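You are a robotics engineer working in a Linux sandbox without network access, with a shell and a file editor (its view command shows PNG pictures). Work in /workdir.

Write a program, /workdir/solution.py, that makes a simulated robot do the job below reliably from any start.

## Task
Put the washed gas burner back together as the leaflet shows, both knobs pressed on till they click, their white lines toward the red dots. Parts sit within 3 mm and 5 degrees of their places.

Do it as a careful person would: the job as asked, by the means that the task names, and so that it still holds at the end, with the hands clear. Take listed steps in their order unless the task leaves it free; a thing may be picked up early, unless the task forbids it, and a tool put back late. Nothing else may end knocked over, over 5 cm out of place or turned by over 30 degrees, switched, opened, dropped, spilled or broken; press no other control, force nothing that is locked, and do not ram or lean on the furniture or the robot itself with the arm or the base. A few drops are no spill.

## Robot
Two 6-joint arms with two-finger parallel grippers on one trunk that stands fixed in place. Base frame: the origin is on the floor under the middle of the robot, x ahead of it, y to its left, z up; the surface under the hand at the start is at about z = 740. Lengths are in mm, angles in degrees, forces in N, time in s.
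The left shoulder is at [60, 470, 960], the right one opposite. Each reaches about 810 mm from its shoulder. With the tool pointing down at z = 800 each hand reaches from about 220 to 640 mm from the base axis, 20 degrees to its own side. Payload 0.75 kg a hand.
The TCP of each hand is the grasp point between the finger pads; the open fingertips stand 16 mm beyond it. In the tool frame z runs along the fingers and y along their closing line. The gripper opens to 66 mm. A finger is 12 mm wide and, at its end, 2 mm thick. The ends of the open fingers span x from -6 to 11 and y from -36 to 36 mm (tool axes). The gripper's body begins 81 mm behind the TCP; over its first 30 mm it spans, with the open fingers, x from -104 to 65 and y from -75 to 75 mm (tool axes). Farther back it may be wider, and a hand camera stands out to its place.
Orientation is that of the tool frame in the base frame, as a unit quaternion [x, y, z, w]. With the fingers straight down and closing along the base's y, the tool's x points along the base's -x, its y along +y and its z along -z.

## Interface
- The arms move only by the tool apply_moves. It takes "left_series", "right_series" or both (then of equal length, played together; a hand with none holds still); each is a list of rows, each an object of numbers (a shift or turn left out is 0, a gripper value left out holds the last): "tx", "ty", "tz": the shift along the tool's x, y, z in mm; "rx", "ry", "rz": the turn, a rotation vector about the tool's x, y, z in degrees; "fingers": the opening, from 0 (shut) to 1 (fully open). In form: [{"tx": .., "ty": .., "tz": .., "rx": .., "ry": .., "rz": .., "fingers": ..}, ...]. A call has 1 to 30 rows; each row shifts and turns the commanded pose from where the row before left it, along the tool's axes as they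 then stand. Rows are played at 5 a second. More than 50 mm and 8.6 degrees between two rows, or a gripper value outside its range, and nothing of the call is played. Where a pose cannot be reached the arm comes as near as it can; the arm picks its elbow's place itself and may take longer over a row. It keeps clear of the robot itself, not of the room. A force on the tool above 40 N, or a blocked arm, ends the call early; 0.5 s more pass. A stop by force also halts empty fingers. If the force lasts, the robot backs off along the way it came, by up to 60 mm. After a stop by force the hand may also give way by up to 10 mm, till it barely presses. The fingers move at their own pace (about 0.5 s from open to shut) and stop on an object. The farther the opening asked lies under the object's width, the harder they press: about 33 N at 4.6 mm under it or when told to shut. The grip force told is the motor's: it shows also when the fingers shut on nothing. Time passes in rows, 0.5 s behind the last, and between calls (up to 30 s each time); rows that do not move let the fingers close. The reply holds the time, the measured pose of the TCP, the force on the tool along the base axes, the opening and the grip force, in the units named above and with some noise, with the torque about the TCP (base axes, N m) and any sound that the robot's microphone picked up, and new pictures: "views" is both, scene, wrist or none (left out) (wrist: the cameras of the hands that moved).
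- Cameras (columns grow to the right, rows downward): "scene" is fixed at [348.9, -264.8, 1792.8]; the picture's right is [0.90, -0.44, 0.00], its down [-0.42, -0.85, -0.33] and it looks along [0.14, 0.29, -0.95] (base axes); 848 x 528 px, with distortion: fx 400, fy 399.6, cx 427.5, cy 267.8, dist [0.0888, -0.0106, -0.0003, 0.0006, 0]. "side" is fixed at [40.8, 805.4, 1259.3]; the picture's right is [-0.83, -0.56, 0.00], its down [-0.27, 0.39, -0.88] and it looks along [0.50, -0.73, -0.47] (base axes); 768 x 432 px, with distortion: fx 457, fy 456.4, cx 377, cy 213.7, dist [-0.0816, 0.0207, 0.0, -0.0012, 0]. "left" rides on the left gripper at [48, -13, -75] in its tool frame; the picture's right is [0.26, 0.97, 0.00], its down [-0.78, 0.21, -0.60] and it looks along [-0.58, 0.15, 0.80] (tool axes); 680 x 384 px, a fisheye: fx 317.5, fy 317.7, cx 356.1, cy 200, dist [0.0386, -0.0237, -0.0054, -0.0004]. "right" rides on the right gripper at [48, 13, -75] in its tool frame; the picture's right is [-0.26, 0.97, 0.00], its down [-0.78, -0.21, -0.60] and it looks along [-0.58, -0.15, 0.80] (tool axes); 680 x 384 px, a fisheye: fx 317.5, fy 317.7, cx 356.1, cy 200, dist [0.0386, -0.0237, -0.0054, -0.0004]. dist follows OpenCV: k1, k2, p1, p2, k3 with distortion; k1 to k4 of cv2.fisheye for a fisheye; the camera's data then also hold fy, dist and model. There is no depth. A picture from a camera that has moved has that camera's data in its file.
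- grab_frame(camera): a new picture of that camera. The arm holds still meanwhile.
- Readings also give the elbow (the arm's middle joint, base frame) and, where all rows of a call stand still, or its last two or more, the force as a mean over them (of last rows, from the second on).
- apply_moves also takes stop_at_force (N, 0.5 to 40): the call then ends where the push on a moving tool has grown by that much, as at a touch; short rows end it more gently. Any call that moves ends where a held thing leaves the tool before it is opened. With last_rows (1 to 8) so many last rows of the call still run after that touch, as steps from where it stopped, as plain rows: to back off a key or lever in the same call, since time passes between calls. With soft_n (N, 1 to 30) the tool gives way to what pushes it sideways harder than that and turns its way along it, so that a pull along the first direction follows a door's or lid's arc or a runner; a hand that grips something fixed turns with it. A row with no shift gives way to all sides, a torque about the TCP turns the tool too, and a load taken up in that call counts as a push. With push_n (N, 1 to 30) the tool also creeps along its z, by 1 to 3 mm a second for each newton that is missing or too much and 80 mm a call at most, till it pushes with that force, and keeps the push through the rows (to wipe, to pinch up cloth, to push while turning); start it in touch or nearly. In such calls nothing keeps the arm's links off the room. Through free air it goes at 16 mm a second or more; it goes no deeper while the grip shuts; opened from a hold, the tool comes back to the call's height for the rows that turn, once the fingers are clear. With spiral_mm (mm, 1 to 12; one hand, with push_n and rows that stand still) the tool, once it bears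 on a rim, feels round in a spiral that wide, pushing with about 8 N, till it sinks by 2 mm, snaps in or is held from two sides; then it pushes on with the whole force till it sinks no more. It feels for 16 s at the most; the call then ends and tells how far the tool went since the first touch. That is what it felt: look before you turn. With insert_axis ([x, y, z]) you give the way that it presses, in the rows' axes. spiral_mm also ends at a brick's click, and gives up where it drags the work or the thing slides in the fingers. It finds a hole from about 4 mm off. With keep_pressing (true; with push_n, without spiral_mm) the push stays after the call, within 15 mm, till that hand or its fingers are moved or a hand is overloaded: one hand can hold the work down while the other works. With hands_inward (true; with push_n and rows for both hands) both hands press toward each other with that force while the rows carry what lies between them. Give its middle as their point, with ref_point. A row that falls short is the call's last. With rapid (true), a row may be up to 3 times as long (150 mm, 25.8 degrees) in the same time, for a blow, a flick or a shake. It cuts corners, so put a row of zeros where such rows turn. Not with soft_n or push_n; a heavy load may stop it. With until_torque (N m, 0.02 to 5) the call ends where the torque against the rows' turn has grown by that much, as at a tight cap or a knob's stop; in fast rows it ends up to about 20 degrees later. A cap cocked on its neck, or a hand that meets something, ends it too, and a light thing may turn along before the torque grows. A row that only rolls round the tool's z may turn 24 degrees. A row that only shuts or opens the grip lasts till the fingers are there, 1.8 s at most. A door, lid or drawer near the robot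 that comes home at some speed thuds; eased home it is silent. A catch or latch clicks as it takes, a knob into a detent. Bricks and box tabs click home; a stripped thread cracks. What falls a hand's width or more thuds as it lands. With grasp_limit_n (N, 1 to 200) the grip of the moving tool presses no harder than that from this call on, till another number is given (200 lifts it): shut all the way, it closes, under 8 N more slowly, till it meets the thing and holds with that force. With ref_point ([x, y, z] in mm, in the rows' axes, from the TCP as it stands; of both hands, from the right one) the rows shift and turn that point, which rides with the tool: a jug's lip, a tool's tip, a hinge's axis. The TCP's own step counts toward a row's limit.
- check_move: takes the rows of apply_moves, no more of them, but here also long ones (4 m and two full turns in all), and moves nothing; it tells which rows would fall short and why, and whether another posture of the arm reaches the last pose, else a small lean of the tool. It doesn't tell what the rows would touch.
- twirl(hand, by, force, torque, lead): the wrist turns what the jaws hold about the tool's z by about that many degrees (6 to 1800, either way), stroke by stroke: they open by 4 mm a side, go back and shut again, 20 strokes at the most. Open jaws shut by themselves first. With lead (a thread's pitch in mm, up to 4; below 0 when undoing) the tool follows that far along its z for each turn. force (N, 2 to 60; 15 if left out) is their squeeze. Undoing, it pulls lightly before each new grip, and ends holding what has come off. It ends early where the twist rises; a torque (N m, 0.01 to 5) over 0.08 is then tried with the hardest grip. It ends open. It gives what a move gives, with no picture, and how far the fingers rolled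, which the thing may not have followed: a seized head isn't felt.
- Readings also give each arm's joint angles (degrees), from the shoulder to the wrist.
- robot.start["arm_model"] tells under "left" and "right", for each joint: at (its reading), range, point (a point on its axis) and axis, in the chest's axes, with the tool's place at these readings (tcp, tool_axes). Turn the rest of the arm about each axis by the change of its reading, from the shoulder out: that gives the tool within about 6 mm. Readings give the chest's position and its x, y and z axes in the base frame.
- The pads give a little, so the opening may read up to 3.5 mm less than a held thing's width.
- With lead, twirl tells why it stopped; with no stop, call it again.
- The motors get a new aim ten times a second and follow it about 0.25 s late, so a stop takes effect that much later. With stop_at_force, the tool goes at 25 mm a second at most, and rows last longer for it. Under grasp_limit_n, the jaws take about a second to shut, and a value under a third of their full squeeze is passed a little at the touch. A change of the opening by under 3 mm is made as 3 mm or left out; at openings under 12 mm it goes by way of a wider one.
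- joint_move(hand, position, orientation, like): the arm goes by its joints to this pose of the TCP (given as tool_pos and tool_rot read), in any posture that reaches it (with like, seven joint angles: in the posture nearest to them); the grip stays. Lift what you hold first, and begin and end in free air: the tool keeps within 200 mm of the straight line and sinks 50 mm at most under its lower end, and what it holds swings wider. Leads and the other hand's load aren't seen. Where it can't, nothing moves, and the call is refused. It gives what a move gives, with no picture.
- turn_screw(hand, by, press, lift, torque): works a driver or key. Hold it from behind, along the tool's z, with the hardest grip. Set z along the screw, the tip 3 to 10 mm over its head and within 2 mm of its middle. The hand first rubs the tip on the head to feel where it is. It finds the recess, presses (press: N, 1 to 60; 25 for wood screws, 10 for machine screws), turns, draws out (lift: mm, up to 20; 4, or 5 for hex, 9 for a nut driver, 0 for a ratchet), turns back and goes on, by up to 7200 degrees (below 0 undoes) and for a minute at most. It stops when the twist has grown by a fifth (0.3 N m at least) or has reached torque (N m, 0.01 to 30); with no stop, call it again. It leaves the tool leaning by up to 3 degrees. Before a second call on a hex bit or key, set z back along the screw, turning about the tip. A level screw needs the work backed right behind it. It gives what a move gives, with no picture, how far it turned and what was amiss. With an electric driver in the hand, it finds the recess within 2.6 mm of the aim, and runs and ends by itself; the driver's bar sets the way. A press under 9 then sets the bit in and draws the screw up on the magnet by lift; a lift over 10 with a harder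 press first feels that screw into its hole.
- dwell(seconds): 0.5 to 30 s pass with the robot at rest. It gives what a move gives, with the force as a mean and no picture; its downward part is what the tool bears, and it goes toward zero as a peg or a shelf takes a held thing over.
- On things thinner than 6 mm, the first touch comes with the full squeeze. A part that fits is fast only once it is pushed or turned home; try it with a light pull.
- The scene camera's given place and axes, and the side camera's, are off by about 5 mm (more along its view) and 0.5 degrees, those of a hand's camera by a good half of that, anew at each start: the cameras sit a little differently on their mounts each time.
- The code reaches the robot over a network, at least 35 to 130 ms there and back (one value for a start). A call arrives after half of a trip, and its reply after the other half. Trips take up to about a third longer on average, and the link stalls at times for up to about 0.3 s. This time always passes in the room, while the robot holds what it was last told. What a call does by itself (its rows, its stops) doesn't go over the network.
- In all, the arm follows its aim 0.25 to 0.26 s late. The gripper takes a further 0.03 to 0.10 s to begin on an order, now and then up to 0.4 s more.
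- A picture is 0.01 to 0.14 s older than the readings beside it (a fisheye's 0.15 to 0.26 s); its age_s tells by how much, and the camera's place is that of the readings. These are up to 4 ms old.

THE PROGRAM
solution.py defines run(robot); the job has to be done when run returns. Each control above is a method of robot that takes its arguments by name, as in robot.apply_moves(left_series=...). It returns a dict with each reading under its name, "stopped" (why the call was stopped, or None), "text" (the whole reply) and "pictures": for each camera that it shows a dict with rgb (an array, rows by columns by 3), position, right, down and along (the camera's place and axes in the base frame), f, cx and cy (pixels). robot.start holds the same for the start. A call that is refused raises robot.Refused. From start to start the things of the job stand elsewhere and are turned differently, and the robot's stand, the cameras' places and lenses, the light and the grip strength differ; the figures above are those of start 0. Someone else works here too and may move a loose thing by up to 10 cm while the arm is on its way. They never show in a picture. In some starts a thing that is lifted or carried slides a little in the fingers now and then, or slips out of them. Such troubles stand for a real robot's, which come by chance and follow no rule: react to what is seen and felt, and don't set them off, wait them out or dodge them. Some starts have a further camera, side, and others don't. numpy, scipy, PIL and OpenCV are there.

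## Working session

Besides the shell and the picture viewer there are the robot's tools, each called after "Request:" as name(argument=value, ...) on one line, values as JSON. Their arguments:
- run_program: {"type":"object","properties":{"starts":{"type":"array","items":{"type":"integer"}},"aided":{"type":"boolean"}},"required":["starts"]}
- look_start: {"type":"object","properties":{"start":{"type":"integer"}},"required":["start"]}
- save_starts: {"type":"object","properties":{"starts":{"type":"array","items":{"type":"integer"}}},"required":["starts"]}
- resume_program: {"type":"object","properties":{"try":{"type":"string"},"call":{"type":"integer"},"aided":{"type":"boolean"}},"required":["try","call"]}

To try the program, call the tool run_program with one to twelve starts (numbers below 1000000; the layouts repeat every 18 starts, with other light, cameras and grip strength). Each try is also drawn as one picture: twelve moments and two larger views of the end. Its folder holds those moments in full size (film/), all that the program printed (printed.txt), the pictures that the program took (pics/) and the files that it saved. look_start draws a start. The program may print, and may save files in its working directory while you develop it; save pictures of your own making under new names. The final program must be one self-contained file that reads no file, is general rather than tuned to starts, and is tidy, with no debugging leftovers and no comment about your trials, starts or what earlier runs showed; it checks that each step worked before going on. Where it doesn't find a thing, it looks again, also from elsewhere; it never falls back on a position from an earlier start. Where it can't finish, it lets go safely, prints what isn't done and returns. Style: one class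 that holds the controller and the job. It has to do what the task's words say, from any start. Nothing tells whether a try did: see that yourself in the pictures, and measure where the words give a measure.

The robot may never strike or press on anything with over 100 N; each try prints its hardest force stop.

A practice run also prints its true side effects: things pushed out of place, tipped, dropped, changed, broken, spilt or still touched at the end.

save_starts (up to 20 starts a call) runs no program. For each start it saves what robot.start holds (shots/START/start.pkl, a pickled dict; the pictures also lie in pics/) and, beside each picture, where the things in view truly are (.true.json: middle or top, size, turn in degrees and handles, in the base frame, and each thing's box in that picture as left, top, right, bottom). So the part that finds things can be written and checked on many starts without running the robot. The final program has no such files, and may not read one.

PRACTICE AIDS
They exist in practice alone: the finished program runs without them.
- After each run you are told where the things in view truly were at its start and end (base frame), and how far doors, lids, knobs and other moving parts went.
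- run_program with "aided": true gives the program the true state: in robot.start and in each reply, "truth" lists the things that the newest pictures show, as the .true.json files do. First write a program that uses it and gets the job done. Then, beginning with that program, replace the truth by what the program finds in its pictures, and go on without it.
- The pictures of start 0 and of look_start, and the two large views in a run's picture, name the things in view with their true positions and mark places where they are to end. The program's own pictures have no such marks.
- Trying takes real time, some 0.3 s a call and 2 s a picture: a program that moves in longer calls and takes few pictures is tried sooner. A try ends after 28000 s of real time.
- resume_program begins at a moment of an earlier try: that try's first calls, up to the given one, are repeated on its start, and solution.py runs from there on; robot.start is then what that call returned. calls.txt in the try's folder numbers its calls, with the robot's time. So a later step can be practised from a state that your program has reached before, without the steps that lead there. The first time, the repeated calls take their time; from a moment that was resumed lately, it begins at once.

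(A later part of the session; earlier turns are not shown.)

```bash
cd /workdir && dev/n 017_start0 | grep -v 'creep\|press' | head -330
```

```text
 8 27 base right 0.91 148 [ 9.69 -23.71 4.03 3.77 2.71 -6.13]
 10 31 base right 0.97 191 [-1.82 2.12 1.37 0.77 -0.24 0.13]
 13 42 base right 1.00 203 [-0.28 1.66 0.56 0.06 -0.22 -0.01]
 16 52 base right 0.81 149 [-0.23 -0.17 -0.08 -0.01 -0.03 -0.06]
 18 57 base right 0.93 201 [ 0.45 0.24 0.02 -0.01 -0.02 0.05]
 20 61 base right 0.95 195 [ 0.08 -0.14 -0.03 -0.02 0.01 -0.01]
 22 63 base right 0.98 219 [ 0.04 -0.23 -0.11 -0.04 0. -0.01]
 28 81 base left 0.94 166 [ -8.98 12.62 -11.93 0.05 3.4 1.27]
 31 90 base left 0.96 218 [ 5.08 8.46 1.01 0.2 -0.28 0.27]
 35 106 base left 0.96 216 [-0.37 0.18 -1.24 0.33 0.17 -0.02]
 38 118 base left 0.98 197 [ 0.19 0.47 -0.5 -0.04 0.01 -0.01]
 41 126 base left 0.91 213 [ 0.15 0.04 -0.11 -0.1 0.04 -0.02]
 43 133 base left 0.98 200 [-0.15 -0.04 -0.03 -0.02 -0. -0.03]
 46 144 base left 0.96 171 [ 0.04 -0.82 0.01 -0.1 0.02 -0.08]
 46 144 state [ -1.64 -0.16 0.45 2.61 -2.46 -1.21 1.94 2.28 0.19 -0.16 0.11 0.02 0.34 0.42 -0.49 -2.98 2.02 -4.14 1.29 0. 0.66 -0.23 -0.06 -0.15 545.16 63.55 809.99 -1.83
 46 144 checkpoint prepared
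 48 148 tray 0.94 232 [-0.02 -3.83]
 48 148 measure drip bowl 0.99 272 [594.87 321.29 741.64] 5.36 0.05 [ 2.69 -2.79 -2.34]
 48 148 MOVE drip bowl _pick left 10.27 25 28.00 q [ -7.82 27.06 81.28 -15.01 56.8 -142.6 ]
 51 158 measure drip bowl 1.00 180 [596.03 320.05 741.85] -1.03 0.03 [ 1.16 -1.24 0.21]
 61 169 closed 2.20 2
 63 170 held 0.99 0.99 206 [-2.15 -0.48 1.45 -0.53 -0.86 -1.79] opening 2.20
 63 170 MOVE drip bowl _put left 4.28 25 28.00 q [ 3.18 43.12 81.51 -36.8 56. 7.5 ]
 65 176 base left 0.89 142 [ 0.45 -0.03 -0.07 -0.01 -0.02 0.01]
 65 176 held 0.96 0.96 197 [-0.63 -0.62 -1.65 0.64 -0.07 -0.65] opening 2.50
 79 188 inserted 0 [-0.17 -0.88 1.63 0.23 0.43 -0.2 ] False
 83 192 base left 0.78 138 [ 0.23 0.49 -0.11 0.03 -0. 0.09]
 83 192 sits drip bowl 0.77 1.00 89 [ 2.56 -4.99 -2.26] 0.78 -2.63
 83 192 SETBACK the drip bowl does not sit right
 85 198 tray 0.97 104 [-2.88 0.63]
 85 198 measure drip bowl 0.73 179 [545.97 59.96 806.88] 9.92 3.26 [-2.79 0.16 -0.82]
 85 198 MOVE drip bowl _pick left 7.25 96 28.00 q [ -24.4 35.72 61.87 -34.2 65.77 -114.7 ]
 89 214 measure drip bowl 0.50 130 [545.59 59.89 808.95] 9.93 2.46 [-0.38 -0.08 2.07]
 99 225 SETBACK the fingers did not close on the drip bowl
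 101 229 tray 0.94 117 [1.66 0.61]
 101 229 measure drip bowl 0.74 178 [547.06 61.16 808.82] 10.33 2.80 [ 1.47 1.27 -0.12]
 101 229 MOVE drip bowl _pick left 7.15 125 31.48 q [-44.87 23.47 81.89 18.31 46.8 143.7 ]
 104 237 measure drip bowl 0.48 122 [546.44 60.83 809.38] 10.30 2.74 [-0.62 -0.33 0.56]
 104 237 SETBACK the drip bowl is no longer where it was
 106 244 tray 1.00 33 [-0. 0.12]
 106 244 tray 1.00 33 [-0. 0.13]
 106 244 measure drip bowl 0.73 175 [547.34 61.37 808.37] 10.44 2.89 [ 0.27 0.21 -0.45]
 106 244 MOVE drip bowl _pick left 7.77 70 31.48 q [-50.71 31.54 68.69 28.9 62.68 117.1 ]
 109 255 measure drip bowl 0.19 96 [547.12 59.84 809.6 ] 10.22 2.88 [-0.22 -1.53 1.23]
 109 255 SETBACK the drip bowl is no longer where it was
 112 266 tray 1.00 33 [-0.01 0.65]
 112 266 tray 1.00 33 [-0.01 0.63]
 112 266 measure drip bowl 0.73 175 [547.46 61.76 808.12] 10.31 2.97 [ 0.12 0.39 -0.25]
 112 266 MOVE drip bowl _pick left 7.90 5 31.48 q [-50.69 32.27 67.54 28.1 63.54 118. ]
 116 282 measure drip bowl 0.76 103 [548.94 64.41 808.5 ] 10.21 2.86 [1.49 2.65 0.37]
 126 293 closed 3.20 2
 135 301 held 0.93 0.93 198 [-0.29 -1.16 0.13 -2.19 1.17 -0.39] opening 3.20
 135 301 MOVE drip bowl _put left 8.98 5 31.48 q [ -43.98 33.18 85.43 7.3 34.72 -132.8 ]
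 137 308 base left 0.70 124 [ 0.1 -0.33 -0.16 0.01 0.02 -0. ]
 137 308 held 0.98 0.98 187 [-0.3 -0.15 0.21 -0.36 0.21 -0.03] opening 3.20
 156 325 inserted 0 [ 2.02 2.66 8.24 0.69 -0.99 -1. ] False
 158 327 base left 0.60 120 [ 0.32 -0.14 0.02 -0.01 -0.01 0.02]
 158 327 held 0.97 0.97 195 [-0.57 -1.42 0.85 -1.45 0.05 -0.66] opening 3.20
 181 348 inserted 1 [ 1.33 1.31 0. 0.13 -0.18 -1.1 ] False
 185 351 base left 0.65 103 [ 0.42 0.06 -0.02 -0.01 -0. 0.04]
 185 351 sits drip bowl 0.72 1.00 98 [ 5.43 -0.05 -3.35] 0.14 -4.19
 185 351 SETBACK the drip bowl does not sit right
 187 358 tray 0.98 105 [ 0.35 -0.15]
 187 358 measure drip bowl 0.73 181 [546.41 61.24 806.95] -67.79 2.93 [-1.62 2.49 0.35]
 187 358 MOVE drip bowl _pick left 8.10 129 31.48 q [ -24.63 35.39 62.32 -33.81 65.32 -115.2 ]
 190 372 measure drip bowl 0.38 130 [546.01 61.16 808.93] -67.40 3.43 [-0.4 -0.08 1.98]
 190 372 SETBACK the drip bowl is no longer where it was
 192 377 tray 1.00 33 [-0.02 1.37]
 192 377 tray 1.00 33 [-0.02 1.37]
 192 377 measure drip bowl 0.68 179 [547.7 62.61 807.2 ] -67.47 3.07 [1.29 1.38 0.25]
 192 377 MOVE drip bowl _pick left 8.02 9 31.48 q [-50.78 31.77 68.8 28.61 62.81 117.5 ]
 196 393 measure drip bowl 0.67 100 [549.99 64.27 807.72] -67.28 2.88 [2.29 1.65 0.51]
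 207 405 closed 2.50 2
 213 410 held 0.49 0.94 205 [ 2.6 -4.38 2.58 -0.37 -0.75 -3.62] opening 2.20
 213 410 MOVE drip bowl _put left 16.86 9 31.48 q [-38.3 31.95 88.43 -12.2 33.23 -97. ]
 215 414 base left 0.95 118 [ 0.4 -0.07 0.27 0.01 -0.03 -0.02]
 215 414 held 0.91 0.91 206 [-0.1 -0.06 0.18 -0.02 -0. -0.03] opening 2.20
 234 431 inserted 0 [ 4.54 -3.37 8.56 -0.28 -0.5 -0.17] False
 236 433 base left 0.88 124 [ 0.64 0.04 0.35 -0. -0.07 -0.02]
 236 433 held 0.87 0.87 204 [-2.47 2.42 0.46 3.47 2.99 1.58] opening 2.20
 257 452 inserted 1 [ 5.47 -1.42 11.2 -0.09 -0.37 0.22] False
 259 454 base left 0.92 143 [ 0.33 0.06 0.05 0.03 -0.02 -0.05]
 259 454 held 0.86 0.86 203 [-0.38 0.17 0.15 0.21 0.34 0.01] opening 2.20
 274 467 inserted 2 [ 5.13 1.96 12.38 -0.26 -0.38 0.53] False
 276 468 base left 0.93 149 [ 0.32 0.25 0.19 0.04 -0.02 -0.05]
 276 468 held 0.90 0.90 203 [-0.23 0.11 0.03 0.19 0.24 -0.01] opening 2.20
 295 486 inserted 3 [ 4.9 -3.5 8.53 -0.32 -0.24 0.01] False
 297 488 base left 0.88 142 [ 0.29 -0.14 -0.02 -0.01 -0.01 -0.02]
 297 488 held 0.88 0.88 202 [-3.17 3.03 0.72 3.55 2.97 2.19] opening 2.20
 297 488 MOVE drip bowl _pass right 8.43 121 31.48 q [-33.29 -16.31 115.88 -0.09 79.19 -3. ]
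 300 498 held 0.85 0.85 200 [-0.22 0.02 -0.3 -0.13 0.35 0.25] opening 2.50
 314 521 closed 3.60 2
 321 535 SETBACK the fingers did not close on the drip bowl
 321 535 MOVE drip bowl _pass right 8.44 140 31.48 q [-33.28 -14.52 115.21 0.31 79.32 -3.4 ]
 323 539 held 0.90 0.90 204 [-0.09 -0.28 0.25 -0.51 -0.43 0.18] opening 2.50
 336 560 closed 2.50 2
 343 573 held 0.79 0.95 195 [-0.02 -3. -1.86 0.34 1.62 1.05] opening 2.50
 343 573 MOVE drip bowl _put right 2.53 140 31.48 q [48.73 4.63 89.2 4.81 41.29 36. ]
 345 578 base right 0.84 141 [ 0.97 -0.51 0.42 0.03 -0.07 0.02]
 345 578 held 0.92 0.92 192 [ 0.4 -0.04 0.35 0.05 -0.15 0.2 ] opening 2.20
 358 590 inserted 0 [-1.22 -0.69 -0.75 0.21 -0.09 -0.01] False
 362 593 base right 0.82 153 [ 0.37 -0.04 0.39 0.02 -0.02 0.03]
 362 593 sits drip bowl 0.92 0.92 106 [-0.88 -0.54 0.09] 0.61 -0.41
 362 593 checkpoint 0
 367 611 tray 1.00 93 [ 0.92 -1.49]
 367 611 measure mixer tube 0.97 33 [441.48 366.8 743.9 ] -0.41 0.04 [ 1.93 -0.6 -0.08]
 367 611 measure burner head 0.93 122 [418.41 262.55 743.13] 46.59 0.25 [ 0.76 -0.04 -0.86]
 367 611 measure knob 0.81 68 [460.76 420.47 743.75] 1.31 0.02 [ 2.72 -3.77 -0.23]
 367 611 measure knob 1.00 20 [372.66 442.74 743.96] 119.32 0.00 [ 1.46 -0.25 -0.03]
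 367 611 MOVE mixer tube _pick left 3.80 183 28.00 q [-14.68 35.3 83.62 -1.89 83.71 5.4 ]
 370 620 measure mixer tube 0.97 70 [441.53 368.03 743.71] -0.30 0.07 [ 0.05 1.22 -0.19]
 379 629 closed 14.00 15.80
 381 631 held 0.96 0.96 57 [-0.18 0.16 -0.03 0.14 -0.04 0. ] opening 14.00
 381 631 MOVE mixer tube _put left 3.19 183 28.00 q [ -2.89 35.47 94.03 -24.19 73.94 142.6 ]
 384 639 base left 0.89 91 [ 0.02 -0.69 -0.06 -0.09 0.03 -0.05]
 384 639 held 0.93 0.93 56 [ 0.17 0.03 -0.06 0.09 -0.14 -0. ] opening 14.00
 396 650 inserted 0 [-0.42 -0.37 0.48 0.59 -0.24 0.44] False
 400 654 base left 0.89 79 [ 0.17 -0.45 0.17 -0.06 -0.02 -0.02]
 400 654 sits mixer tube 0.98 0.98 61 [ 0.12 -0.19 0.27] 0.21 -0.05
 400 654 checkpoint 1
 403 663 tray 0.98 133 [-0.22 0.3 ]
 403 663 measure mixer tube 1.00 32 [586.16 471.49 743.97] 1.18 0.02 [ 1.68 -2.66 -0.02]
 403 663 MOVE mixer tube _pick left 7.64 186 28.00 q [ 12.08 40.9 71.66 -24.11 70.37 -80.4 ]
 406 675 measure mixer tube 0.78 69 [585.99 471.75 743.46] -0.94 0.01 [-0.17 0.27 -0.51]
 418 688 closed 14.80 15.80
 420 689 held 0.93 0.93 56 [-0.1 0.21 0.09 0.25 -0.03 0. ] opening 14.80
 420 689 MOVE mixer tube _put left 2.96 186 28.00 q [ 12.04 49.5 65.6 -31.09 75.39 112.6 ]
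 422 696 base left 0.93 131 [ 0.02 -0.43 0.03 -0.09 0.06 0.03]
 422 696 held 0.95 0.95 43 [ 0.01 0.12 -0. 0.02 -0.04 -0.01] opening 14.80
 435 708 inserted 0 [ 0.58 -2.94 10.46 -0.44 -0.18 0.12] False
 437 710 base left 0.84 112 [ 0.33 -0.31 0.06 -0.05 -0.01 -0.01]
 437 710 held 0.81 0.98 55 [-0.1 1.72 0.66 3.22 -0.02 -0.01] opening 14.80
 448 720 inserted 1 [-0.55 -4.7 12.18 -0.59 0.26 0.05] False
 450 722 base left 0.78 116 [ 0.35 -0.3 0.16 -0.05 -0.03 -0.01]
 450 722 held 0.91 0.91 57 [-0.07 0.14 0.06 0.32 -0.1 0. ] opening 14.80
 459 730 inserted 2 [ 0.68 -4.4 12.2 -0.37 0.23 0.36] False
 461 732 base left 0.76 104 [ 0.17 -0.33 0.11 -0.05 0. -0.03]
 461 732 held 1.00 1.00 57 [ 0. 0.04 0.02 0.24 -0.15 -0.01] opening 14.80
 474 744 inserted 3 [ 0.11 -0.95 -0.49 0.69 0.32 0.11] False
 478 747 base left 0.94 108 [ 0.11 -0.14 0.06 -0.06 0.03 0.05]
 478 747 sits mixer tube 0.98 0.98 62 [0.2 0.3 0.11] 0.06 -0.05
 478 747 checkpoint 2
 480 751 tray 0.96 213 [-0.41 -0.06]
 480 751 measure burner head 0.80 218 [417.62 261.93 742.81] 46.09 0.24 [-0.78 -0.62 -0.32]
 480 751 MOVE burner head _pick left 1.87 45 35.00 q [-31.15 33.59 72.7 -0.72 94.91 8.6 ]
 482 756 measure burner head 0.92 248 [417.34 261.99 742.24] 45.94 0.38 [-0.29 0.06 -0.57]
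 494 769 closed 23.00 24.20
 496 770 held 0.94 0.94 250 [-0.45 -0.38 -0.24 -0.34 0.46 -1.05] opening 23.00
 496 770 MOVE burner head _put left 1.25 45 35.00 q [-21.47 46.46 69.86 -16.79 99.39 -22.4 ]
 499 779 base left 0.99 92 [ 0.46 0.13 0.05 0. -0.05 0.02]
 499 779 held 0.96 0.96 195 [ 0.15 -0.34 0.23 -0.06 0.27 -0.52] opening 23.00
 523 801 inserted 0 [-0.68 -0.86 -1.41 0.08 0.03 0.39] False
 527 804 base left 0.99 120 [ 0.43 0.33 0.06 0.01 -0.04 -0.05]
 527 804 sits burner head 1.00 1.00 160 [-0.35 -1.14 -0.8 ] 0.72 0.08
 527 804 checkpoint 3
 533 822 tray 0.95 155 [ 1.5 -1.5]
 533 822 measure flame ring 0.92 241 [ 446.24 -210.59 744.14] 6.26 0.01 [ 1.64 -0.8 0.16]
 533 822 MOVE flame ring _pick right 7.45 236 42.00 q [ 41.68 40.19 63.87 -9.31 89.27 -32.9 ]
 536 832 measure flame ring 0.99 267 [ 445.66 -210.59 743.8 ] -0.82 0.33 [-0.58 0. -0.34]
 548 845 closed 17.60 17.70
 550 847 held 0.96 0.96 243 [ 1.2 -0.62 -0.95 0.39 -0.5 1.07] opening 17.60
 550 847 MOVE flame ring _put right 4.29 236 42.00 q [ 48.04 53.24 66.31 -36.58 78.88 127.1 ]
 553 857 base right 1.00 65 [-0.51 0.25 -0.05 -0. 0.04 0.07]
 553 857 held 0.87 0.87 237 [ 0.05 -0.13 -0.12 -0.14 -0.17 0.37] opening 17.60
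 567 870 inserted 0 [ 0.1 -2.15 2.27 -1.33 -0.25 0.44] False
 571 874 base right 0.99 72 [-0.27 0.43 0.21 0.06 0.02 0.04]
 571 874 sits flame ring 0.97 0.97 216 [ 0.17 -1.11 0.59] 0.17 0.23
 571 874 checkpoint 4
 573 880 tray 0.99 182 [-0.23 0.29]
 573 880 measure burner crown 0.94 72 [ 508.85 -299.85 743.88] -0.81 0.01 [-0.97 0.51 -0.11]
 573 880 measure pan prong 1.00 18 [ 577.9 -231.07 744.46] -90.71 2.27 [ 1.46 -2.14 0.08]
 573 880 measure pan prong 0.98 118 [ 574. -332.89 744.25] -93.62 2.27 [-1.55 -1.97 -0.14]
 573 880 measure pan prong 0.08 89 [ 429.8 -317.23 744.93] -100.77 2.34 [-1.02 -3.88 0.29]
 573 880 measure pan prong 1.00 17 [ 578.2 -230.9 744.56] -90.64 2.21 [-2.62 -1.54 -0.08]
 573 880 measure pan prong 0.14 57 [ 435.87 -355.73 744.68] -91.56 2.29 [-0.95 -0.37 0.03]
 573 880 measure pan prong 0.21 82 [ 493.96 -351.02 744.82] -96.61 2.10 [ 3.15 -4.66 0.17]
 573 880 MOVE burner crown _pick right 5.62 260 48.00 q [ 30.74 36.32 77.44 -15.88 71.72 -58.2 ]
 576 892 measure burner crown 0.97 105 [ 508.87 -299.99 743.13] 0.33 0.11 [ 0.03 -0.14 -0.75]
 587 903 closed 37.10 38
 589 905 held 0.89 0.89 108 [ 0.2 -0.06 -0.37 0.48 -0.18 -0.01] opening 37.10
 589 905 MOVE burner crown _put right 3.77 260 48.00 q [ 38.61 44.11 86. -47.6 68.99 129.9 ]
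 592 914 base right 0.89 44 [-0. 0.22 0.05 0.02 -0. 0.03]
 592 914 held 0.83 0.83 78 [ 0.39 0.01 -0.99 0.82 0.3 -0. ] opening 36.70
 615 935 inserted 0 [ 1.92 -1.98 -1.41 0.1 -0.52 0.14] False
 619 939 base right 0.98 41 [ 0.23 -0.03 0.26 -0. -0.05 -0.01]
 619 939 sits burner crown 0.88 0.88 51 [ 0.19 -0.16 0.12] 0.26 0.00
 619 939 checkpoint 5
 621 945 tray 1.00 203 [ 0.13 -0.47]
 621 945 measure burner cap 1.00 79 [ 394.6 -321.42 743.64] -0.24 0.01 [-1.04 -1.05 -0.34]
 621 945 MOVE burner cap _pick right 5.90 251 48.00 q [19.22 27.82 92.85 9. 75.72 21.8 ]
 624 956 measure burner cap 0.62 94 [ 395.28 -323.04 742.77] -0.55 0.17 [ 0.68 -1.63 -0.88]
 635 968 closed 42.50 44
 637 969 held 0.81 0.81 91 [ 0.12 -0.3 0.58 0.44 0.44 0. ] opening 42.50
 637 969 MOVE burner cap _put right 4.63 251 48.00 q [ 11.97 47.43 81.3 23.48 93.88 -154.6 ]
 640 979 base right 1.00 26 [-0.14 0.4 0.01 0.03 0.02 0.04]
 640 979 held 0.64 0.64 91 [ 0.1 -0.17 0.08 0.18 0.58 -0. ] opening 42.50
 654 992 inserted 0 [-4.65 1.08 6.64 0.41 1.59 0.24] False
 656 994 base right 0.72 18 [ 0.16 0.21 0.21 0.02 -0.03 0.02]
 656 994 held 0.47 0.47 90 [-0.06 -0.06 0.04 0.13 0.18 -0. ] opening 42.50
 674 1010 inserted 1 [-3.34 1.54 7.03 0.55 0.98 0.37] False
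 676 1012 base right 1.00 11 [ 0.12 0.16 0.15 0.01 -0.02 0.01]
 676 1012 held 0.37 0.37 90 [-0.15 -0.09 -0.01 0.08 0.18 0. ] opening 42.50
 689 1024 inserted 2 [-3.13 0.83 6.53 0.29 0.19 0.29] False
 691 1026 base right 1.00 24 [ 0.09 0.07 0.12 0.01 -0.02 0. ]
 691 1026 held 0.60 0.60 90 [ 0.09 -0.06 0.05 -0.07 0.24 -0. ] opening 42.50
 705 1039 inserted 3 [-5.29 1.17 7.02 0.1 0.44 0.49] False
 707 1040 base right 1.00 11 [ 0.07 0.17 0.11 0.01 -0.01 0.01]
 707 1040 held 0.60 0.60 89 [-0.14 -0.1 -0. -0.07 0.07 0.01] opening 42.50
 729 1062 inserted 4 [ 0.46 -0.13 0.37 -0.22 -0.68 0.37] False
 733 1066 base right 0.99 80 [-0.09 0.15 0.09 0.03 0.02 0. ]
 733 1066 sits burner cap 0.45 0.68 69 [-0.61 0.65 -0.53] 2.13 -0.65
 733 1066 checkpoint 6
 735 1074 tray 0.96 150 [-0.49 0.9 ]
 735 1074 measure pan prong 0.87 99 [ 575.45 -232.67 744.38] -93.93 1.89 [-0.99 -3.74 -0.01]
 735 1074 measure pan prong 0.94 84 [ 635.3 -233.52 744.26] -95.29 2.06 [-1.11 -1.07 -0.13]
 735 1074 MOVE pan prong _pick right 5.67 154 44.00 q [ 22.84 19.73 97.17 13.91 36.98 -19.8 ]
 737 1079 measure pan prong 0.97 69 [ 575.44 -232.21 743.68] -93.84 1.89 [-0.01 0.46 -0.69]
 754 1097 closed 19.40 20
 765 1107 held 0.90 0.90 126 [ 0.46 1.94 0.31 0.69 -0.4 0.13] opening 19.40
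 765 1107 MOVE pan prong _put right 3.16 154 44.00 q [ 33.78 35.59 96.12 -66.7 26.41 98.9 ]
 767 1113 base right 1.00 39 [-0.08 0.02 0. 0. 0.01 0. ]
 767 1113 held 0.78 0.78 162 [ 0.03 -0.3 -0.07 -0.8 0.35 -0.13] opening 19.40
 788 1132 inserted 0 [ 0.27 2.04 -0.67 -0.68 0.07 0.17] False
 792 1136 base right 0.98 54 [ 0.01 -0.03 0.01 0. 0. -0. ]
 792 1136 sits pan prong 0.90 0.90 110 [-0.17 0.28 -0.3 ] 0.25 -0.11
 792 1136 checkpoint 7
 794 1142 tray 0.97 153 [0.53 0.76]
 794 1142 measure pan prong 0.93 72 [ 574.82 -332.44 744.33] -93.80 2.41 [0.81 0.45 0.08]
 794 1142 measure pan prong 0.92 63 [ 635.88 -233.74 744.19] -95.13 2.09 [ 0.58 -0.22 -0.06]
 794 1142 measure pan prong 0.87 92 [ 634.22 -333.68 744.31] -95.21 2.91 [-1.36 -5.24 -0.07]
 794 1142 MOVE pan prong _pick right 1.06 7 28.00 q [ 9.13 14.51 106.09 23.11 36.49 -40.2 ]
 796 1147 measure pan prong 0.90 111 [ 574.53 -333.19 744.23] -91.79 2.24 [-0.28 -0.75 -0.1 ]
 821 1173 closed 8.30 8.70
 831 1182 held 0.91 0.91 100 [-1.08 0.14 -0.2 0.48 0.61 0.4 ] opening 8.30
 831 1182 MOVE pan prong _put right 0.33 7 28.00 q [ 5.34 40.91 75.59 31.91 60.9 -91.7 ]
 833 1189 base right 0.84 141 [ 0. -0.17 -0.13 -0. 0.04 -0.04]
 833 1189 held 0.81 0.81 42 [-1.08 -0.28 -0.43 -0.1 1.46 -0.22] opening 8.30
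 847 1201 inserted 0 [-3.14 0.25 0.45 0.02 0.73 -0.26] False
 851 1205 base right 0.86 132 [ 0.42 -0.15 0.32 0.03 -0.02 -0.05]
 851 1205 sits pan prong 0.63 0.63 43 [-0.03 1.47 0.04] 0.43 -1.22
 851 1205 checkpoint 8
 853 1211 tray 1.00 129 [-0.16 0.14]
 853 1211 measure pan prong 0.93 102 [ 634.68 -333.48 744.23] -94.18 2.96 [ 0.47 0.2 -0.09]
 853 1211 measure pan prong 1.00 33 [ 636.29 -233.69 744.26] -94.94 2.14 [0.41 0.05 0.07]
 853 1211 MOVE pan prong _pick right 16.84 61 35.00 q [ 7.7 24.84 89.48 21.3 43.28 -38.5 ]
 856 1220 measure pan prong 0.92 88 [ 635.15 -333.66 744.09] -90.63 2.64 [ 0.47 -0.18 -0.14]
 867 1232 closed 8.60 8.70
 877 1241 held 0.99 0.99 76 [-1.2 0.37 0.13 0.12 0.35 0.18] opening 8.60
 877 1241 MOVE pan prong _pass left 12.75 159 75.00 q [ 33.01 -16.57 115.96 -0.39 79.45 3.4 ]
 880 1250 held 0.91 0.91 92 [-0.77 0.23 0.2 0.12 0.47 -0.08] opening 8.60
 892 1270 closed 19.40 20
 900 1285 held 0.57 0.57 172 [-0.01 1.9 1.6 0.27 -0.03 0.44] opening 19.40
 900 1285 MOVE pan prong _put left 8.32 159 75.00 q [ -49.67 15. 76.29 -13.89 45.29 -105.1 ]
 902 1292 base left 0.74 68 [ 0.27 -0.24 0.23 -0.05 -0.05 0.01]
 902 1292 held 0.70 0.70 157 [ 0.14 -0.03 0.5 -0.99 0.04 -0.53] opening 19.40
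 915 1303 inserted 0 [-0.44 -1.5 0.23 -1.27 0.64 0.17] False
 919 1306 base left 0.97 68 [-0.05 0.2 -0.14 0.02 0.01 -0. ]
 919 1306 sits pan prong 0.78 0.78 138 [-1.28 -0.94 0.46] 1.27 0.18
 919 1306 checkpoint 9
 925 1325 tray 1.00 159 [ 1.56 -0.47]
 925 1325 measure pan prong 0.91 105 [ 637.95 -232.69 744.18] -93.75 2.46 [ 1.66 1. -0.09]
 925 1325 MOVE pan prong _pick right 15.21 48 35.00 q [ 19.4 30.49 80.78 14.7 44.49 -22.4 ]
 927 1330 measure pan prong 0.84 113 [ 636.54 -233.7 743.93] -91.89 2.36 [-1.41 -1.01 -0.25]
 946 1350 closed 8.30 8.70
 951 1354 held 0.92 0.92 111 [-1.26 0.03 -0. 0.19 0.87 0.35] opening 8.30
 951 1354 MOVE pan prong _pass left 13.28 147 120.00 q [ 33.52 -16.38 116.34 -0.29 79.92 3.4 ]
 954 1366 held 0.93 0.93 110 [-0.12 0.16 -0.11 0.21 0.13 0.36] opening 8.30
 967 1387 closed 8.30 8.70
 975 1402 held 0.56 0.98 43 [ 3.03 -0.37 0.37 -0.63 -1.69 -0.9 ] opening 8.30
 975 1402 MOVE pan prong _pass right 9.07 170 50.00 q [-33.25 -14.82 115.81 0.27 79.02 -3.5 ]
 977 1406 held 0.91 0.91 44 [-0.01 -0.03 -0.05 0.1 0.03 -0.03] opening 8.30
 993 1430 closed 19.40 20
1001 1445 held 0.80 0.95 168 [-0.62 -0.95 -0.88 1.09 0.4 -1.47] opening 19.40
1001 1445 MOVE pan prong _put right 3.19 170 50.00 q [39.38 22.64 74.61 67.69 60.18 15.2 ]
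1003 1452 base right 1.00 39 [ 0.03 -0.25 0.08 -0.01 -0.01 -0.04]
1003 1452 held 0.92 0.92 142 [ 0.26 0.03 -0.16 0.42 -0.15 -0.1 ] opening 19.40
1014 1463 inserted 0 [ 0.7 -2.25 17.94 -0.16 0.06 -0.1 ] False
1016 1464 base right 0.75 40 [ 0.18 -0.15 0.26 0. -0.03 -0.04]
1016 1464 held 0.93 0.93 149 [-0.18 0.58 -0.02 0.95 0.22 -0.01] opening 19.40
1027 1475 inserted 1 [ 3.18 -3.55 20.26 0.12 0.22 -0.07] False
1029 1476 base right 0.67 51 [ 0.19 -0.09 0.25 0. -0.02 -0.04]
1029 1476 held 0.92 0.92 169 [-0.02 -0.02 0.02 0.03 0.02 0.11] opening 19.40
1038 1485 inserted 2 [ 1.29 -2.15 22.13 0.18 -0.46 0.12] False
1040 1487 base right 0.78 54 [ 0.43 -0.08 0.6 0.02 -0.07 -0.05]
1040 1487 held 0.92 0.92 168 [ 0.02 0.08 0.08 0.02 -0.02 0.09] opening 19.40
1046 1493 inserted 3 [ 1.68 -2.65 29.15 0.03 0.1 0.42] False
1048 1494 base right 0.66 35 [ 0.2 0.07 0.32 0.02 -0.04 -0.01]
1048 1494 held 0.92 0.92 168 [ 0.03 0.15 0.1 0.22 -0.03 0.09] opening 19.40
1056 1502 inserted 4 [-0.39 -1.57 30.5 0.35 0.01 -0.04] False
1058 1503 base right 0.77 35 [ 0.09 -0.21 0.02 -0.01 -0.01 -0.02]
1058 1503 held 0.92 0.92 169 [ 0.01 0.05 -0.02 -0.05 0.01 0.08] opening 19.40
1071 1514 inserted 5 [ 0.77 -1.91 17.94 0.14 0.27 0.21] False
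1073 1516 base right 0.75 53 [ 0.26 -0.21 0.25 -0. -0.04 -0.03]
1073 1516 held 0.92 0.92 168 [-0.04 0.14 0.02 0.25 0.05 0.09] opening 19.40
1093 1534 inserted 6 [-0.24 -1.21 0.21 0. -0.19 -0.09] False
1097 1538 base right 1.00 74 [ 0.23 0.09 0.38 0.02 -0.05 -0. ]
1097 1538 sits pan prong 0.81 0.81 133 [-1.52 -0.2 0.86] 1.85 -0.65
1097 1538 checkpoint 10
1102 1555 tray 1.00 103 [0.96 0.15]
1102 1555 measure knob 0.99 88 [460.8 420.95 743.43] 0.42 0.05 [ 0.04 0.48 -0.32]
1102 1555 measure knob 0.00 0 [372.66 442.74 743.96] 119.32 0.00 [0. 0. 0.]
1102 1555 measure knob 0.10 62 [493.43 476.28 744.09] -161.04 0.00 [ 0.67 -0.19 -0. ]
1102 1555 measure knob 0.80 88 [460.79 420.92 743.9 ] 40.16 0.00 [ 16.03 -10.54 -0.19]
1102 1555 SETBACK no grasp takes the knob to its place
1104 1563 tray 1.00 117 [-0.55 -0.21]
1104 1563 measure knob 1.00 69 [460.53 420.82 743.33] 0.39 0.07 [-0.27 -0.13 -0.1 ]
1104 1563 measure knob 0.80 88 [460.54 420.79 743.73] 40.38 0.02 [-0.25 -0.14 -0.17]
1104 1563 SETBACK no grasp takes the knob to its place
1106 1566 tray 1.00 145 [0.46 0.2 ]
1106 1566 measure knob 1.00 76 [460.72 421.02 743.2 ] 0.55 0.07 [ 0.19 0.2 -0.13]
1106 1566 measure knob 0.79 86 [460.71 420.98 743.56] 40.17 0.02 [ 0.17 0.19 -0.17]
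1106 1566 SETBACK no grasp takes the knob to its place
1108 1569 tray 1.00 139 [-0.01 -0.02]
1108 1569 measure knob 1.00 77 [460.72 420.91 743.07] 0.71 0.13 [-0. -0.11 -0.13]
1108 1569 measure knob 0.79 85 [460.72 420.87 743.45] 40.08 0.02 [ 0.01 -0.11 -0.11]
1108 1569 SETBACK no grasp takes the knob to its place
1110 1572 tray 1.00 123 [ 0.24 -0.28]
1110 1572 measure knob 1.00 79 [460.83 420.7 742.98] 0.78 0.19 [ 0.12 -0.21 -0.09]
1110 1572 measure knob 0.78 87 [460.84 420.66 743.34] 40.05 0.03 [ 0.13 -0.21 -0.12]
1110 1572 SETBACK no grasp takes the knob to its place
1112 1575 tray 1.00 133 [-0.3 -0.12]
1112 1575 measure knob 1.00 77 [460.82 420.6 742.85] 0.97 0.20 [-0.01 -0.1 -0.13]
1112 1575 measure knob 0.79 86 [460.82 420.57 743.16] 40.17 0.03 [-0.02 -0.09 -0.18]
1112 1575 SETBACK no grasp takes the knob to its place
1114 1578 tray 1.00 135 [-0.21 0.31]
1114 1578 measure knob 1.00 78 [460.66 421. 742.79] 1.27 0.24 [-0.16 0.4 -0.06]
1114 1578 measure knob 0.79 86 [460.66 420.97 743.05] 40.06 0.04 [-0.16 0.4 -0.1 ]
1114 1578 SETBACK no grasp takes the knob to its place
1116 1581 tray 1.00 138 [ 0.56 -0.08]
1116 1581 measure knob 1.00 79 [460.9 420.94 742.79] 1.07 0.29 [ 0.24 -0.06 -0.01]
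```

View /workdir/runs/017_start0/film.png

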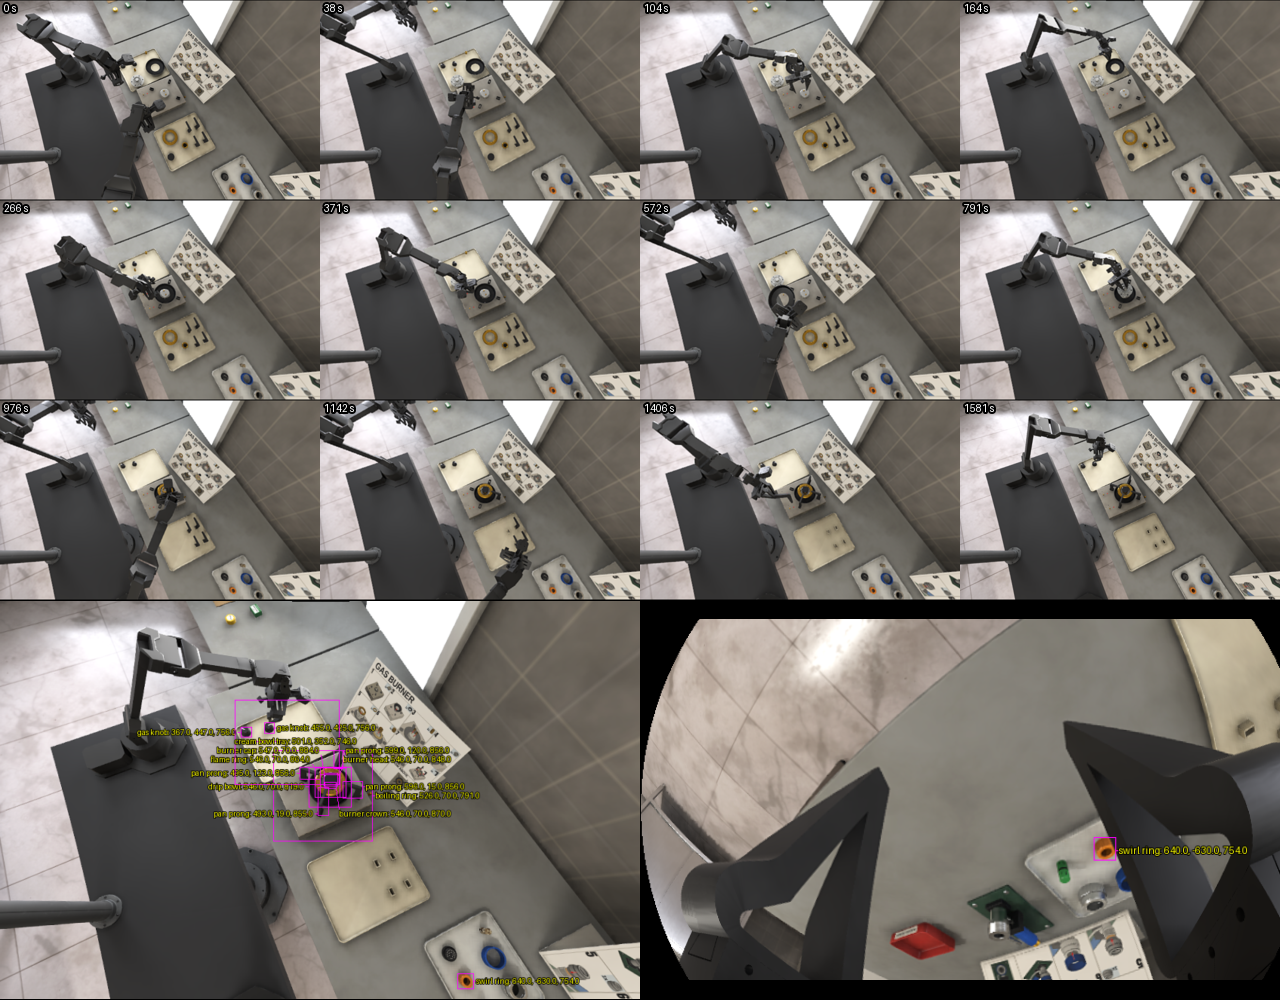

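```bash
cd /workdir && ls -la --time-style=full-iso runs/017_start0 runs/017_start5 | head -40; dev/n 017_start5 | grep -v 'creep\|press' | head -120
```

```text
runs/017_start0:
total 57320
drwxr-xr-x  4 agent agent     4096 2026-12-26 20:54:25.175139008 +0000 .
drwxr-xr-x 25 agent agent     4096 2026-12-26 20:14:37.999038321 +0000 ..
-rw-r--r--  1 agent agent    27078 1970-01-01 00:00:00.000000000 +0000 calls.txt
-rw-r--r--  1 agent agent  9555343 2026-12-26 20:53:10.283135850 +0000 check.pkl
drwxr-xr-x  2 agent agent     4096 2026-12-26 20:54:25.091139005 +0000 film
-rw-r--r--  1 agent agent  1489491 1970-01-01 00:00:00.000000000 +0000 film.png
-rw-r--r--  1 agent agent 47390098 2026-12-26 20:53:10.279135849 +0000 log.pkl
-rw-r--r--  1 agent agent   110708 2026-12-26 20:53:10.284139734 +0000 notes.txt
drwxr-xr-x  2 agent agent    12288 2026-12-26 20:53:09.159675700 +0000 pics
-rw-r--r--  1 agent agent      646 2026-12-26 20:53:10.223135847 +0000 printed.txt
-rw-r--r--  1 agent agent    85759 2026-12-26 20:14:38.006704046 +0000 solution.py

runs/017_start5:
total 97816
drwxr-xr-x  4 agent agent     4096 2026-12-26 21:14:34.103189999 +0000 .
drwxr-xr-x 25 agent agent     4096 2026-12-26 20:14:37.999038321 +0000 ..
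-rw-r--r--  1 agent agent    20882 1970-01-01 00:00:00.000000000 +0000 calls.txt
-rw-r--r--  1 agent agent   421167 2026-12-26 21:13:14.569438806 +0000 check.pkl
drwxr-xr-x  2 agent agent     4096 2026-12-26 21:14:34.039189996 +0000 film
-rw-r--r--  1 agent agent  1362409 1970-01-01 00:00:00.000000000 +0000 film.png
-rw-r--r--  1 agent agent 98073602 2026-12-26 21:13:14.567186644 +0000 log.pkl
-rw-r--r--  1 agent agent   151783 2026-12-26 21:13:14.569705676 +0000 notes.txt
drwxr-xr-x  2 agent agent    20480 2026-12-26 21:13:13.062802488 +0000 pics
-rw-r--r--  1 agent agent      643 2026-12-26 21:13:14.495186641 +0000 printed.txt
-rw-r--r--  1 agent agent    85759 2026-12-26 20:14:37.493108328 +0000 solution.py
 8 26 base right 0.97 183 [-5.29 -8.12 7.3 1.1 -1.71 -3.54]
 11 35 base right 0.97 194 [-4.55 13.39 2.25 2.07 -0.24 0.9 ]
 15 52 base right 0.98 221 [-0.3 0.22 0.79 0.41 -0.22 0.07]
 17 58 base right 0.96 199 [-1.1 0.1 -0.78 0.18 0. 0.06]
 20 66 base right 0.94 214 [-0.09 0.48 -0. -0.05 -0.03 0. ]
 22 70 base right 0.83 144 [ 0.21 0.19 0.22 0.04 -0.01 0.01]
 25 82 base right 1.00 188 [ 0.13 -0.71 -0.05 -0.08 -0.02 -0.04]
 31 100 base left 0.92 188 [ 5.99 -2.49 4.58 -1.77 -0.06 1.9 ]
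 34 108 base left 0.99 214 [ 6.33 -0.53 2.33 -0.03 -0.15 0.02]
 38 125 base left 0.98 230 [-0.16 -0.1 0.39 0.01 -0.04 0.03]
 40 132 base left 0.96 194 [-0.09 0.13 -0.52 0.07 0.15 -0. ]
 43 140 base left 0.98 206 [ 0.29 0.25 -0.23 -0.06 -0.06 -0.03]
 47 154 base left 0.99 168 [ 0.04 0.33 0.12 0.04 -0. 0.01]
 51 170 base left 1.00 220 [ 0.09 -0.32 0.19 -0.01 0.02 -0. ]
 51 170 state [ -0.4 0.12 0.02 0.82 1.41 1.32 1.02 2.57 1.59 -0.06 0.09 0.06 -0.38 -0.09 0.09 0.57 2.63 -3.39 1. -0.5 0.67 -0.4 0.18 0.05 502.09 0.95 810.05 2.84]
 51 170 checkpoint prepared
 53 173 tray 0.97 197 [-3.14 -3.08]
 53 173 measure drip bowl 1.00 285 [550.78 254.58 742.52] -1.81 0.05 [-3.86 0.12 -1.53]
 53 173 measure mixer tube 1.00 20 [537.37 355.74 744.01] -0.97 0.02 [-3.13 -3.84 -0.04]
 53 173 MOVE drip bowl _pick left 8.35 104 28.00 q [-32.44 31.41 75.08 20.09 67.38 98.7 ]
 55 180 measure drip bowl 0.62 235 [552.23 253.88 742.23] -0.58 0.72 [ 1.45 -0.7 -0.29]
 64 190 closed 2.40 2
 66 191 held 0.69 0.69 235 [ 1.01 -1.81 1.16 0.59 0.1 -1.64] opening 2.40
 66 191 MOVE drip bowl _put left 4.10 104 28.00 q [-40.12 36.46 93.38 35.6 44.1 -6.7 ]
 68 196 base left 0.89 63 [ 0.3 -0.02 0.12 0. -0.04 0. ]
 68 196 held 0.88 0.88 232 [-0.55 0.52 0.47 0.92 0.01 0.39] opening 2.40
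 84 210 inserted 0 [ 2.99 -3.13 0.9 -1.03 -0.79 1.01] False
 88 214 base left 0.96 114 [ 0.43 -0.07 0.35 -0.02 -0.05 0.02]
 88 214 sits drip bowl 0.87 0.87 128 [ 0.77 -0.01 0.21] 0.59 -0.61
 88 214 checkpoint 0
 90 220 tray 1.00 170 [-0.64 -0.15]
 90 220 measure mixer tube 1.00 32 [536.67 356.14 743.88] -1.00 0.06 [-0.7 0.4 -0.13]
 90 220 measure mixer tube 0.92 39 [616.64 375.22 743.97] -0.70 0.00 [-5.03 -4.69 -0.08]
 90 220 measure knob 0.95 76 [449.91 362.69 743.86] -2.30 0.03 [-3.64 -3.6 -0.19]
 90 220 MOVE mixer tube _pick left 4.03 174 28.00 q [-22.41 43.18 66.78 16.1 79.39 51.4 ]
 93 231 measure mixer tube 0.00 72 [536.67 356.14 743.88] -0.47 0.06 [0. 0. 0.]
 93 231 SETBACK the mixer tube is no longer where it was
 95 236 tray 1.00 137 [-1.03 -0.08]
 95 236 measure mixer tube 0.82 34 [616.42 375.3 743.99] -0.27 0.02 [-0.22 0.08 0.02]
 95 236 measure mixer tube 0.00 11 [536.67 356.14 743.88] -0.47 0.06 [0. 0. 0.]
 95 236 measure mixer tube 0.97 39 [586.75 371.21 744.07] -0.91 0.06 [ 1.11 -0.01 -0.02]
 95 236 MOVE mixer tube _pick left 5.94 169 28.00 q [ -0.93 40.49 73.44 -20.91 55.93 -112.5 ]
 97 243 measure mixer tube 0.95 60 [615.62 375.42 743.79] -0.29 0.05 [-0.8 0.12 -0.21]
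 107 254 closed 14.70 15.80
 109 256 held 0.93 0.93 57 [-0.13 0.18 0.18 0.06 0.2 0.01] opening 14.70
 109 256 MOVE mixer tube _put left 3.62 169 28.00 q [-13.87 38.99 87.3 25.7 29.51 -50.8 ]
 111 262 base left 0.96 97 [-0.24 0.75 -0.22 0.08 0.02 0.07]
 111 262 held 0.93 0.93 56 [-0.08 -0.06 -0.16 -0.03 0.27 0.01] opening 14.00
 128 278 inserted 0 [ 1.05 -0.58 10.95 0.31 0.42 -0.13] False
 130 280 base left 0.91 93 [ 0.41 0.37 0.42 0.04 -0.07 0.06]
 130 280 held 0.80 0.80 54 [-0.24 -0.06 0.03 -0.1 0.33 -0. ] opening 14.00
 142 291 inserted 1 [-0.5 -0.33 -0.11 0.12 1.19 -0.04] False
 146 295 base left 0.97 90 [-0.07 0.48 -0.02 0.06 0.01 0.07]
 146 295 sits mixer tube 0.95 0.95 62 [-0.35 0.07 0.08] 0.14 0.02
 146 295 checkpoint 1
 149 303 tray 1.00 163 [-0.1 -0.47]
 149 303 measure mixer tube 0.91 32 [586.39 370.95 744.01] -0.20 0.06 [-0.35 -0.26 -0.05]
 149 303 MOVE mixer tube _pick left 3.58 167 20.00 q [ -0.09 46.26 61.1 -21.2 74.52 -76.3 ]
 151 310 measure mixer tube 0.96 72 [585.62 371.21 743.95] -0.80 0.13 [-0.78 0.26 -0.07]
 164 323 closed 14.00 15.80
 166 325 held 0.90 0.90 59 [-0.24 0.05 0.24 0.26 0.39 -0.02] opening 14.00
 166 325 MOVE mixer tube _put left 3.32 167 20.00 q [-9.52 35.87 90.55 -3.9 31.07 5.4 ]
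 168 331 base left 0.96 137 [-0.33 0.21 -0.15 0.02 0.04 0.02]
 168 331 held 0.64 0.98 45 [ 0.52 -0.13 -0.79 -0.66 -1.86 -0.04] opening 14.00
 179 341 inserted 0 [ 3.51 -2.15 12.36 -0.72 -1.73 -0.2 ] False
 181 342 base left 0.99 135 [-0.01 0.27 0.07 0.02 -0. 0.02]
 181 342 held 0.96 0.96 45 [ 0.04 -0.02 -0.01 -0.05 -0.02 -0.01] opening 14.00
 193 354 inserted 1 [ 3.4 -1.35 12.3 -0.38 -1.4 -0.24] False
 195 355 base left 0.97 136 [ 0.03 0.22 0. 0.01 -0. 0.04]
 195 355 held 0.96 0.96 45 [ 0.01 -0.01 -0.02 -0.06 -0.06 -0.01] opening 14.00
 211 370 inserted 2 [ 0.38 -0.37 -0.17 -0.01 -0.08 -0.07] False
 215 373 base left 1.00 118 [-0.14 0.15 -0.24 0.03 0.04 0.02]
 215 373 sits mixer tube 0.93 0.93 68 [-0.06 -0.02 0.05] 0.10 -0.04
 215 373 checkpoint 2
 217 377 tray 0.95 250 [0.86 0.34]
 217 377 measure burner head 0.85 216 [377.47 222.38 743.33] 53.87 0.07 [-2.91 -0.5 -0.72]
 217 377 MOVE burner head _pick left 1.87 44 35.00 q [-38.58 32.01 74.61 -0.49 91.1 -0.6 ]
 219 381 measure burner head 0.84 229 [377.47 222.58 742.91] 53.90 0.28 [ 0.01 0.2 -0.41]
 229 392 closed 23.10 24.20
 231 393 held 0.87 0.87 256 [-0.24 -0.08 -0.04 -0.62 0.1 0.65] opening 23.10
 231 393 MOVE burner head _put left 1.22 44 35.00 q [-30.39 43.68 74.9 -14.3 93.61 -22.9 ]
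 234 403 base left 0.98 95 [ 0.26 0.13 0.01 0.02 -0.03 0.02]
 234 403 held 0.94 0.94 192 [-0.1 -0.14 0.02 0.35 0.35 0.4 ] opening 23.10
 254 420 inserted 0 [-5.61 5.97 4.75 1.69 1. 0.65] False
 258 424 base left 0.99 135 [ 0.11 0.14 0.03 0.01 -0.01 -0. ]
 258 424 sits burner head 0.12 0.51 162 [-4.53 -4.7 14.98] 4.02 2.11
 258 424 SETBACK the burner head does not sit right
 260 427 tray 1.00 101 [-0.23 1.44]
 260 427 measure burner head 0.40 155 [506.18 4.16 837.55] 170.80 4.77 [ 1.17 -0.94 0.26]
 260 427 measure burner head 0.00 0 [ 544.86 -122. 740.22] 24.00 0.00 [0. 0. 0.]
 260 427 measure burner head 0.10 29 [ 454.35 -123.11 740.25] 36.02 0.00 [-0.52 -1.12 0.03]
 267 448 tray 0.07 73 [0.52 0.91]
 267 448 tray 0.10 88 [-117.98 25.39]
 267 448 measure burner head 0.00 0 [505.01 5.1 837.3 ] 170.95 4.01 [0. 0. 0.]
 267 448 measure burner head 0.15 156 [702.29 39.44 740.32] 29.78 0.02 [-2.16 -6.73 0.1 ]
 267 448 measure burner head 0.20 167 [743.59 79.68 740.21] 31.23 0.04 [ 3.15 -2.49 -0.01]
 267 448 measure burner head 0.21 78 [721.79 -40.78 740.5 ] 3.54 0.04 [ 2.34 -5.95 0.28]
 267 448 measure burner head 0.15 126 [808.71 124.65 740.35] 41.88 0.04 [ 2.27 -2.52 0.13]
 273 468 tray 0.11 63 [-1.88 -0.52]
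 273 468 tray 0.13 63 [13.12 -4.59]
 273 468 measure burner head 0.00 0 [505.01 5.1 837.3 ] 170.95 4.01 [0. 0. 0.]
 273 468 measure burner head 0.23 124 [ 703.19 -176.6 740.32] 51.97 0.02 [1.75 2.22 0.1 ]
 273 468 measure burner head 0.19 178 [ 770.59 -200.71 740.28] 25.16 0.05 [ 0.15 -0.88 0.05]
 273 468 measure burner head 0.28 126 [ 828.29 -142.27 740.3 ] 27.51 0.02 [3.85 0.56 0.08]
 273 468 measure burner head 0.17 93 [738.99 -70.04 740.27] 24.00 0.02 [1.55 0.79 0.05]
 280 511 tray 0.05 74 [0.03 1.36]
 280 511 tray 0.19 90 [-143.14 149.4 ]
 280 511 measure burner head 0.17 166 [744.1 79.6 739.56] 31.60 1.40 [ 0.66 0.43 -0.66]
 280 511 measure burner head 0.15 124 [810.98 123.07 743.76] 41.13 5.36 [ 1.54 -1.1 3.53]
 280 511 measure burner head 0.22 139 [698.6 31.49 739.52] 18.15 1.54 [ 0.16 0.32 -0.71]
 280 511 measure burner head 0.24 63 [723.99 -39.53 743.55] 8.26 4.82 [ 1.55 -1.7 3.33]
 286 539 tray 0.14 57 [-3.25 2.25]
 286 539 tray 0.09 68 [-89.79 -37.82]
 286 539 measure burner head 0.23 142 [ 724.54 -169.23 741.27] 47.22 10.68 [-3.9 3.6 1.05]
 286 539 measure burner head 0.26 91 [ 816.38 -126.72 740.34] 32.76 2.15 [0.94 1.11 0.12]
 286 539 measure burner head 0.20 118 [ 767.34 -140.36 741.52] 13.32 3.62 [-0.11 -0.53 1.3 ]
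 286 539 measure burner head 0.17 122 [ 695.96 -196.75 740.56] -0.72 1.73 [0.51 0.08 0.34]
 292 566 tray 0.94 105 [ 1.58 -1.14]
 292 566 measure burner head 0.14 192 [399.01 108.56 809.45] -1.21 0.69 [ 0.01 0.39 -0.77]
 292 566 measure burner head 0.18 95 [445.22 104.29 808.79] 27.81 1.28 [ 1.22 2.12 -1.44]
```

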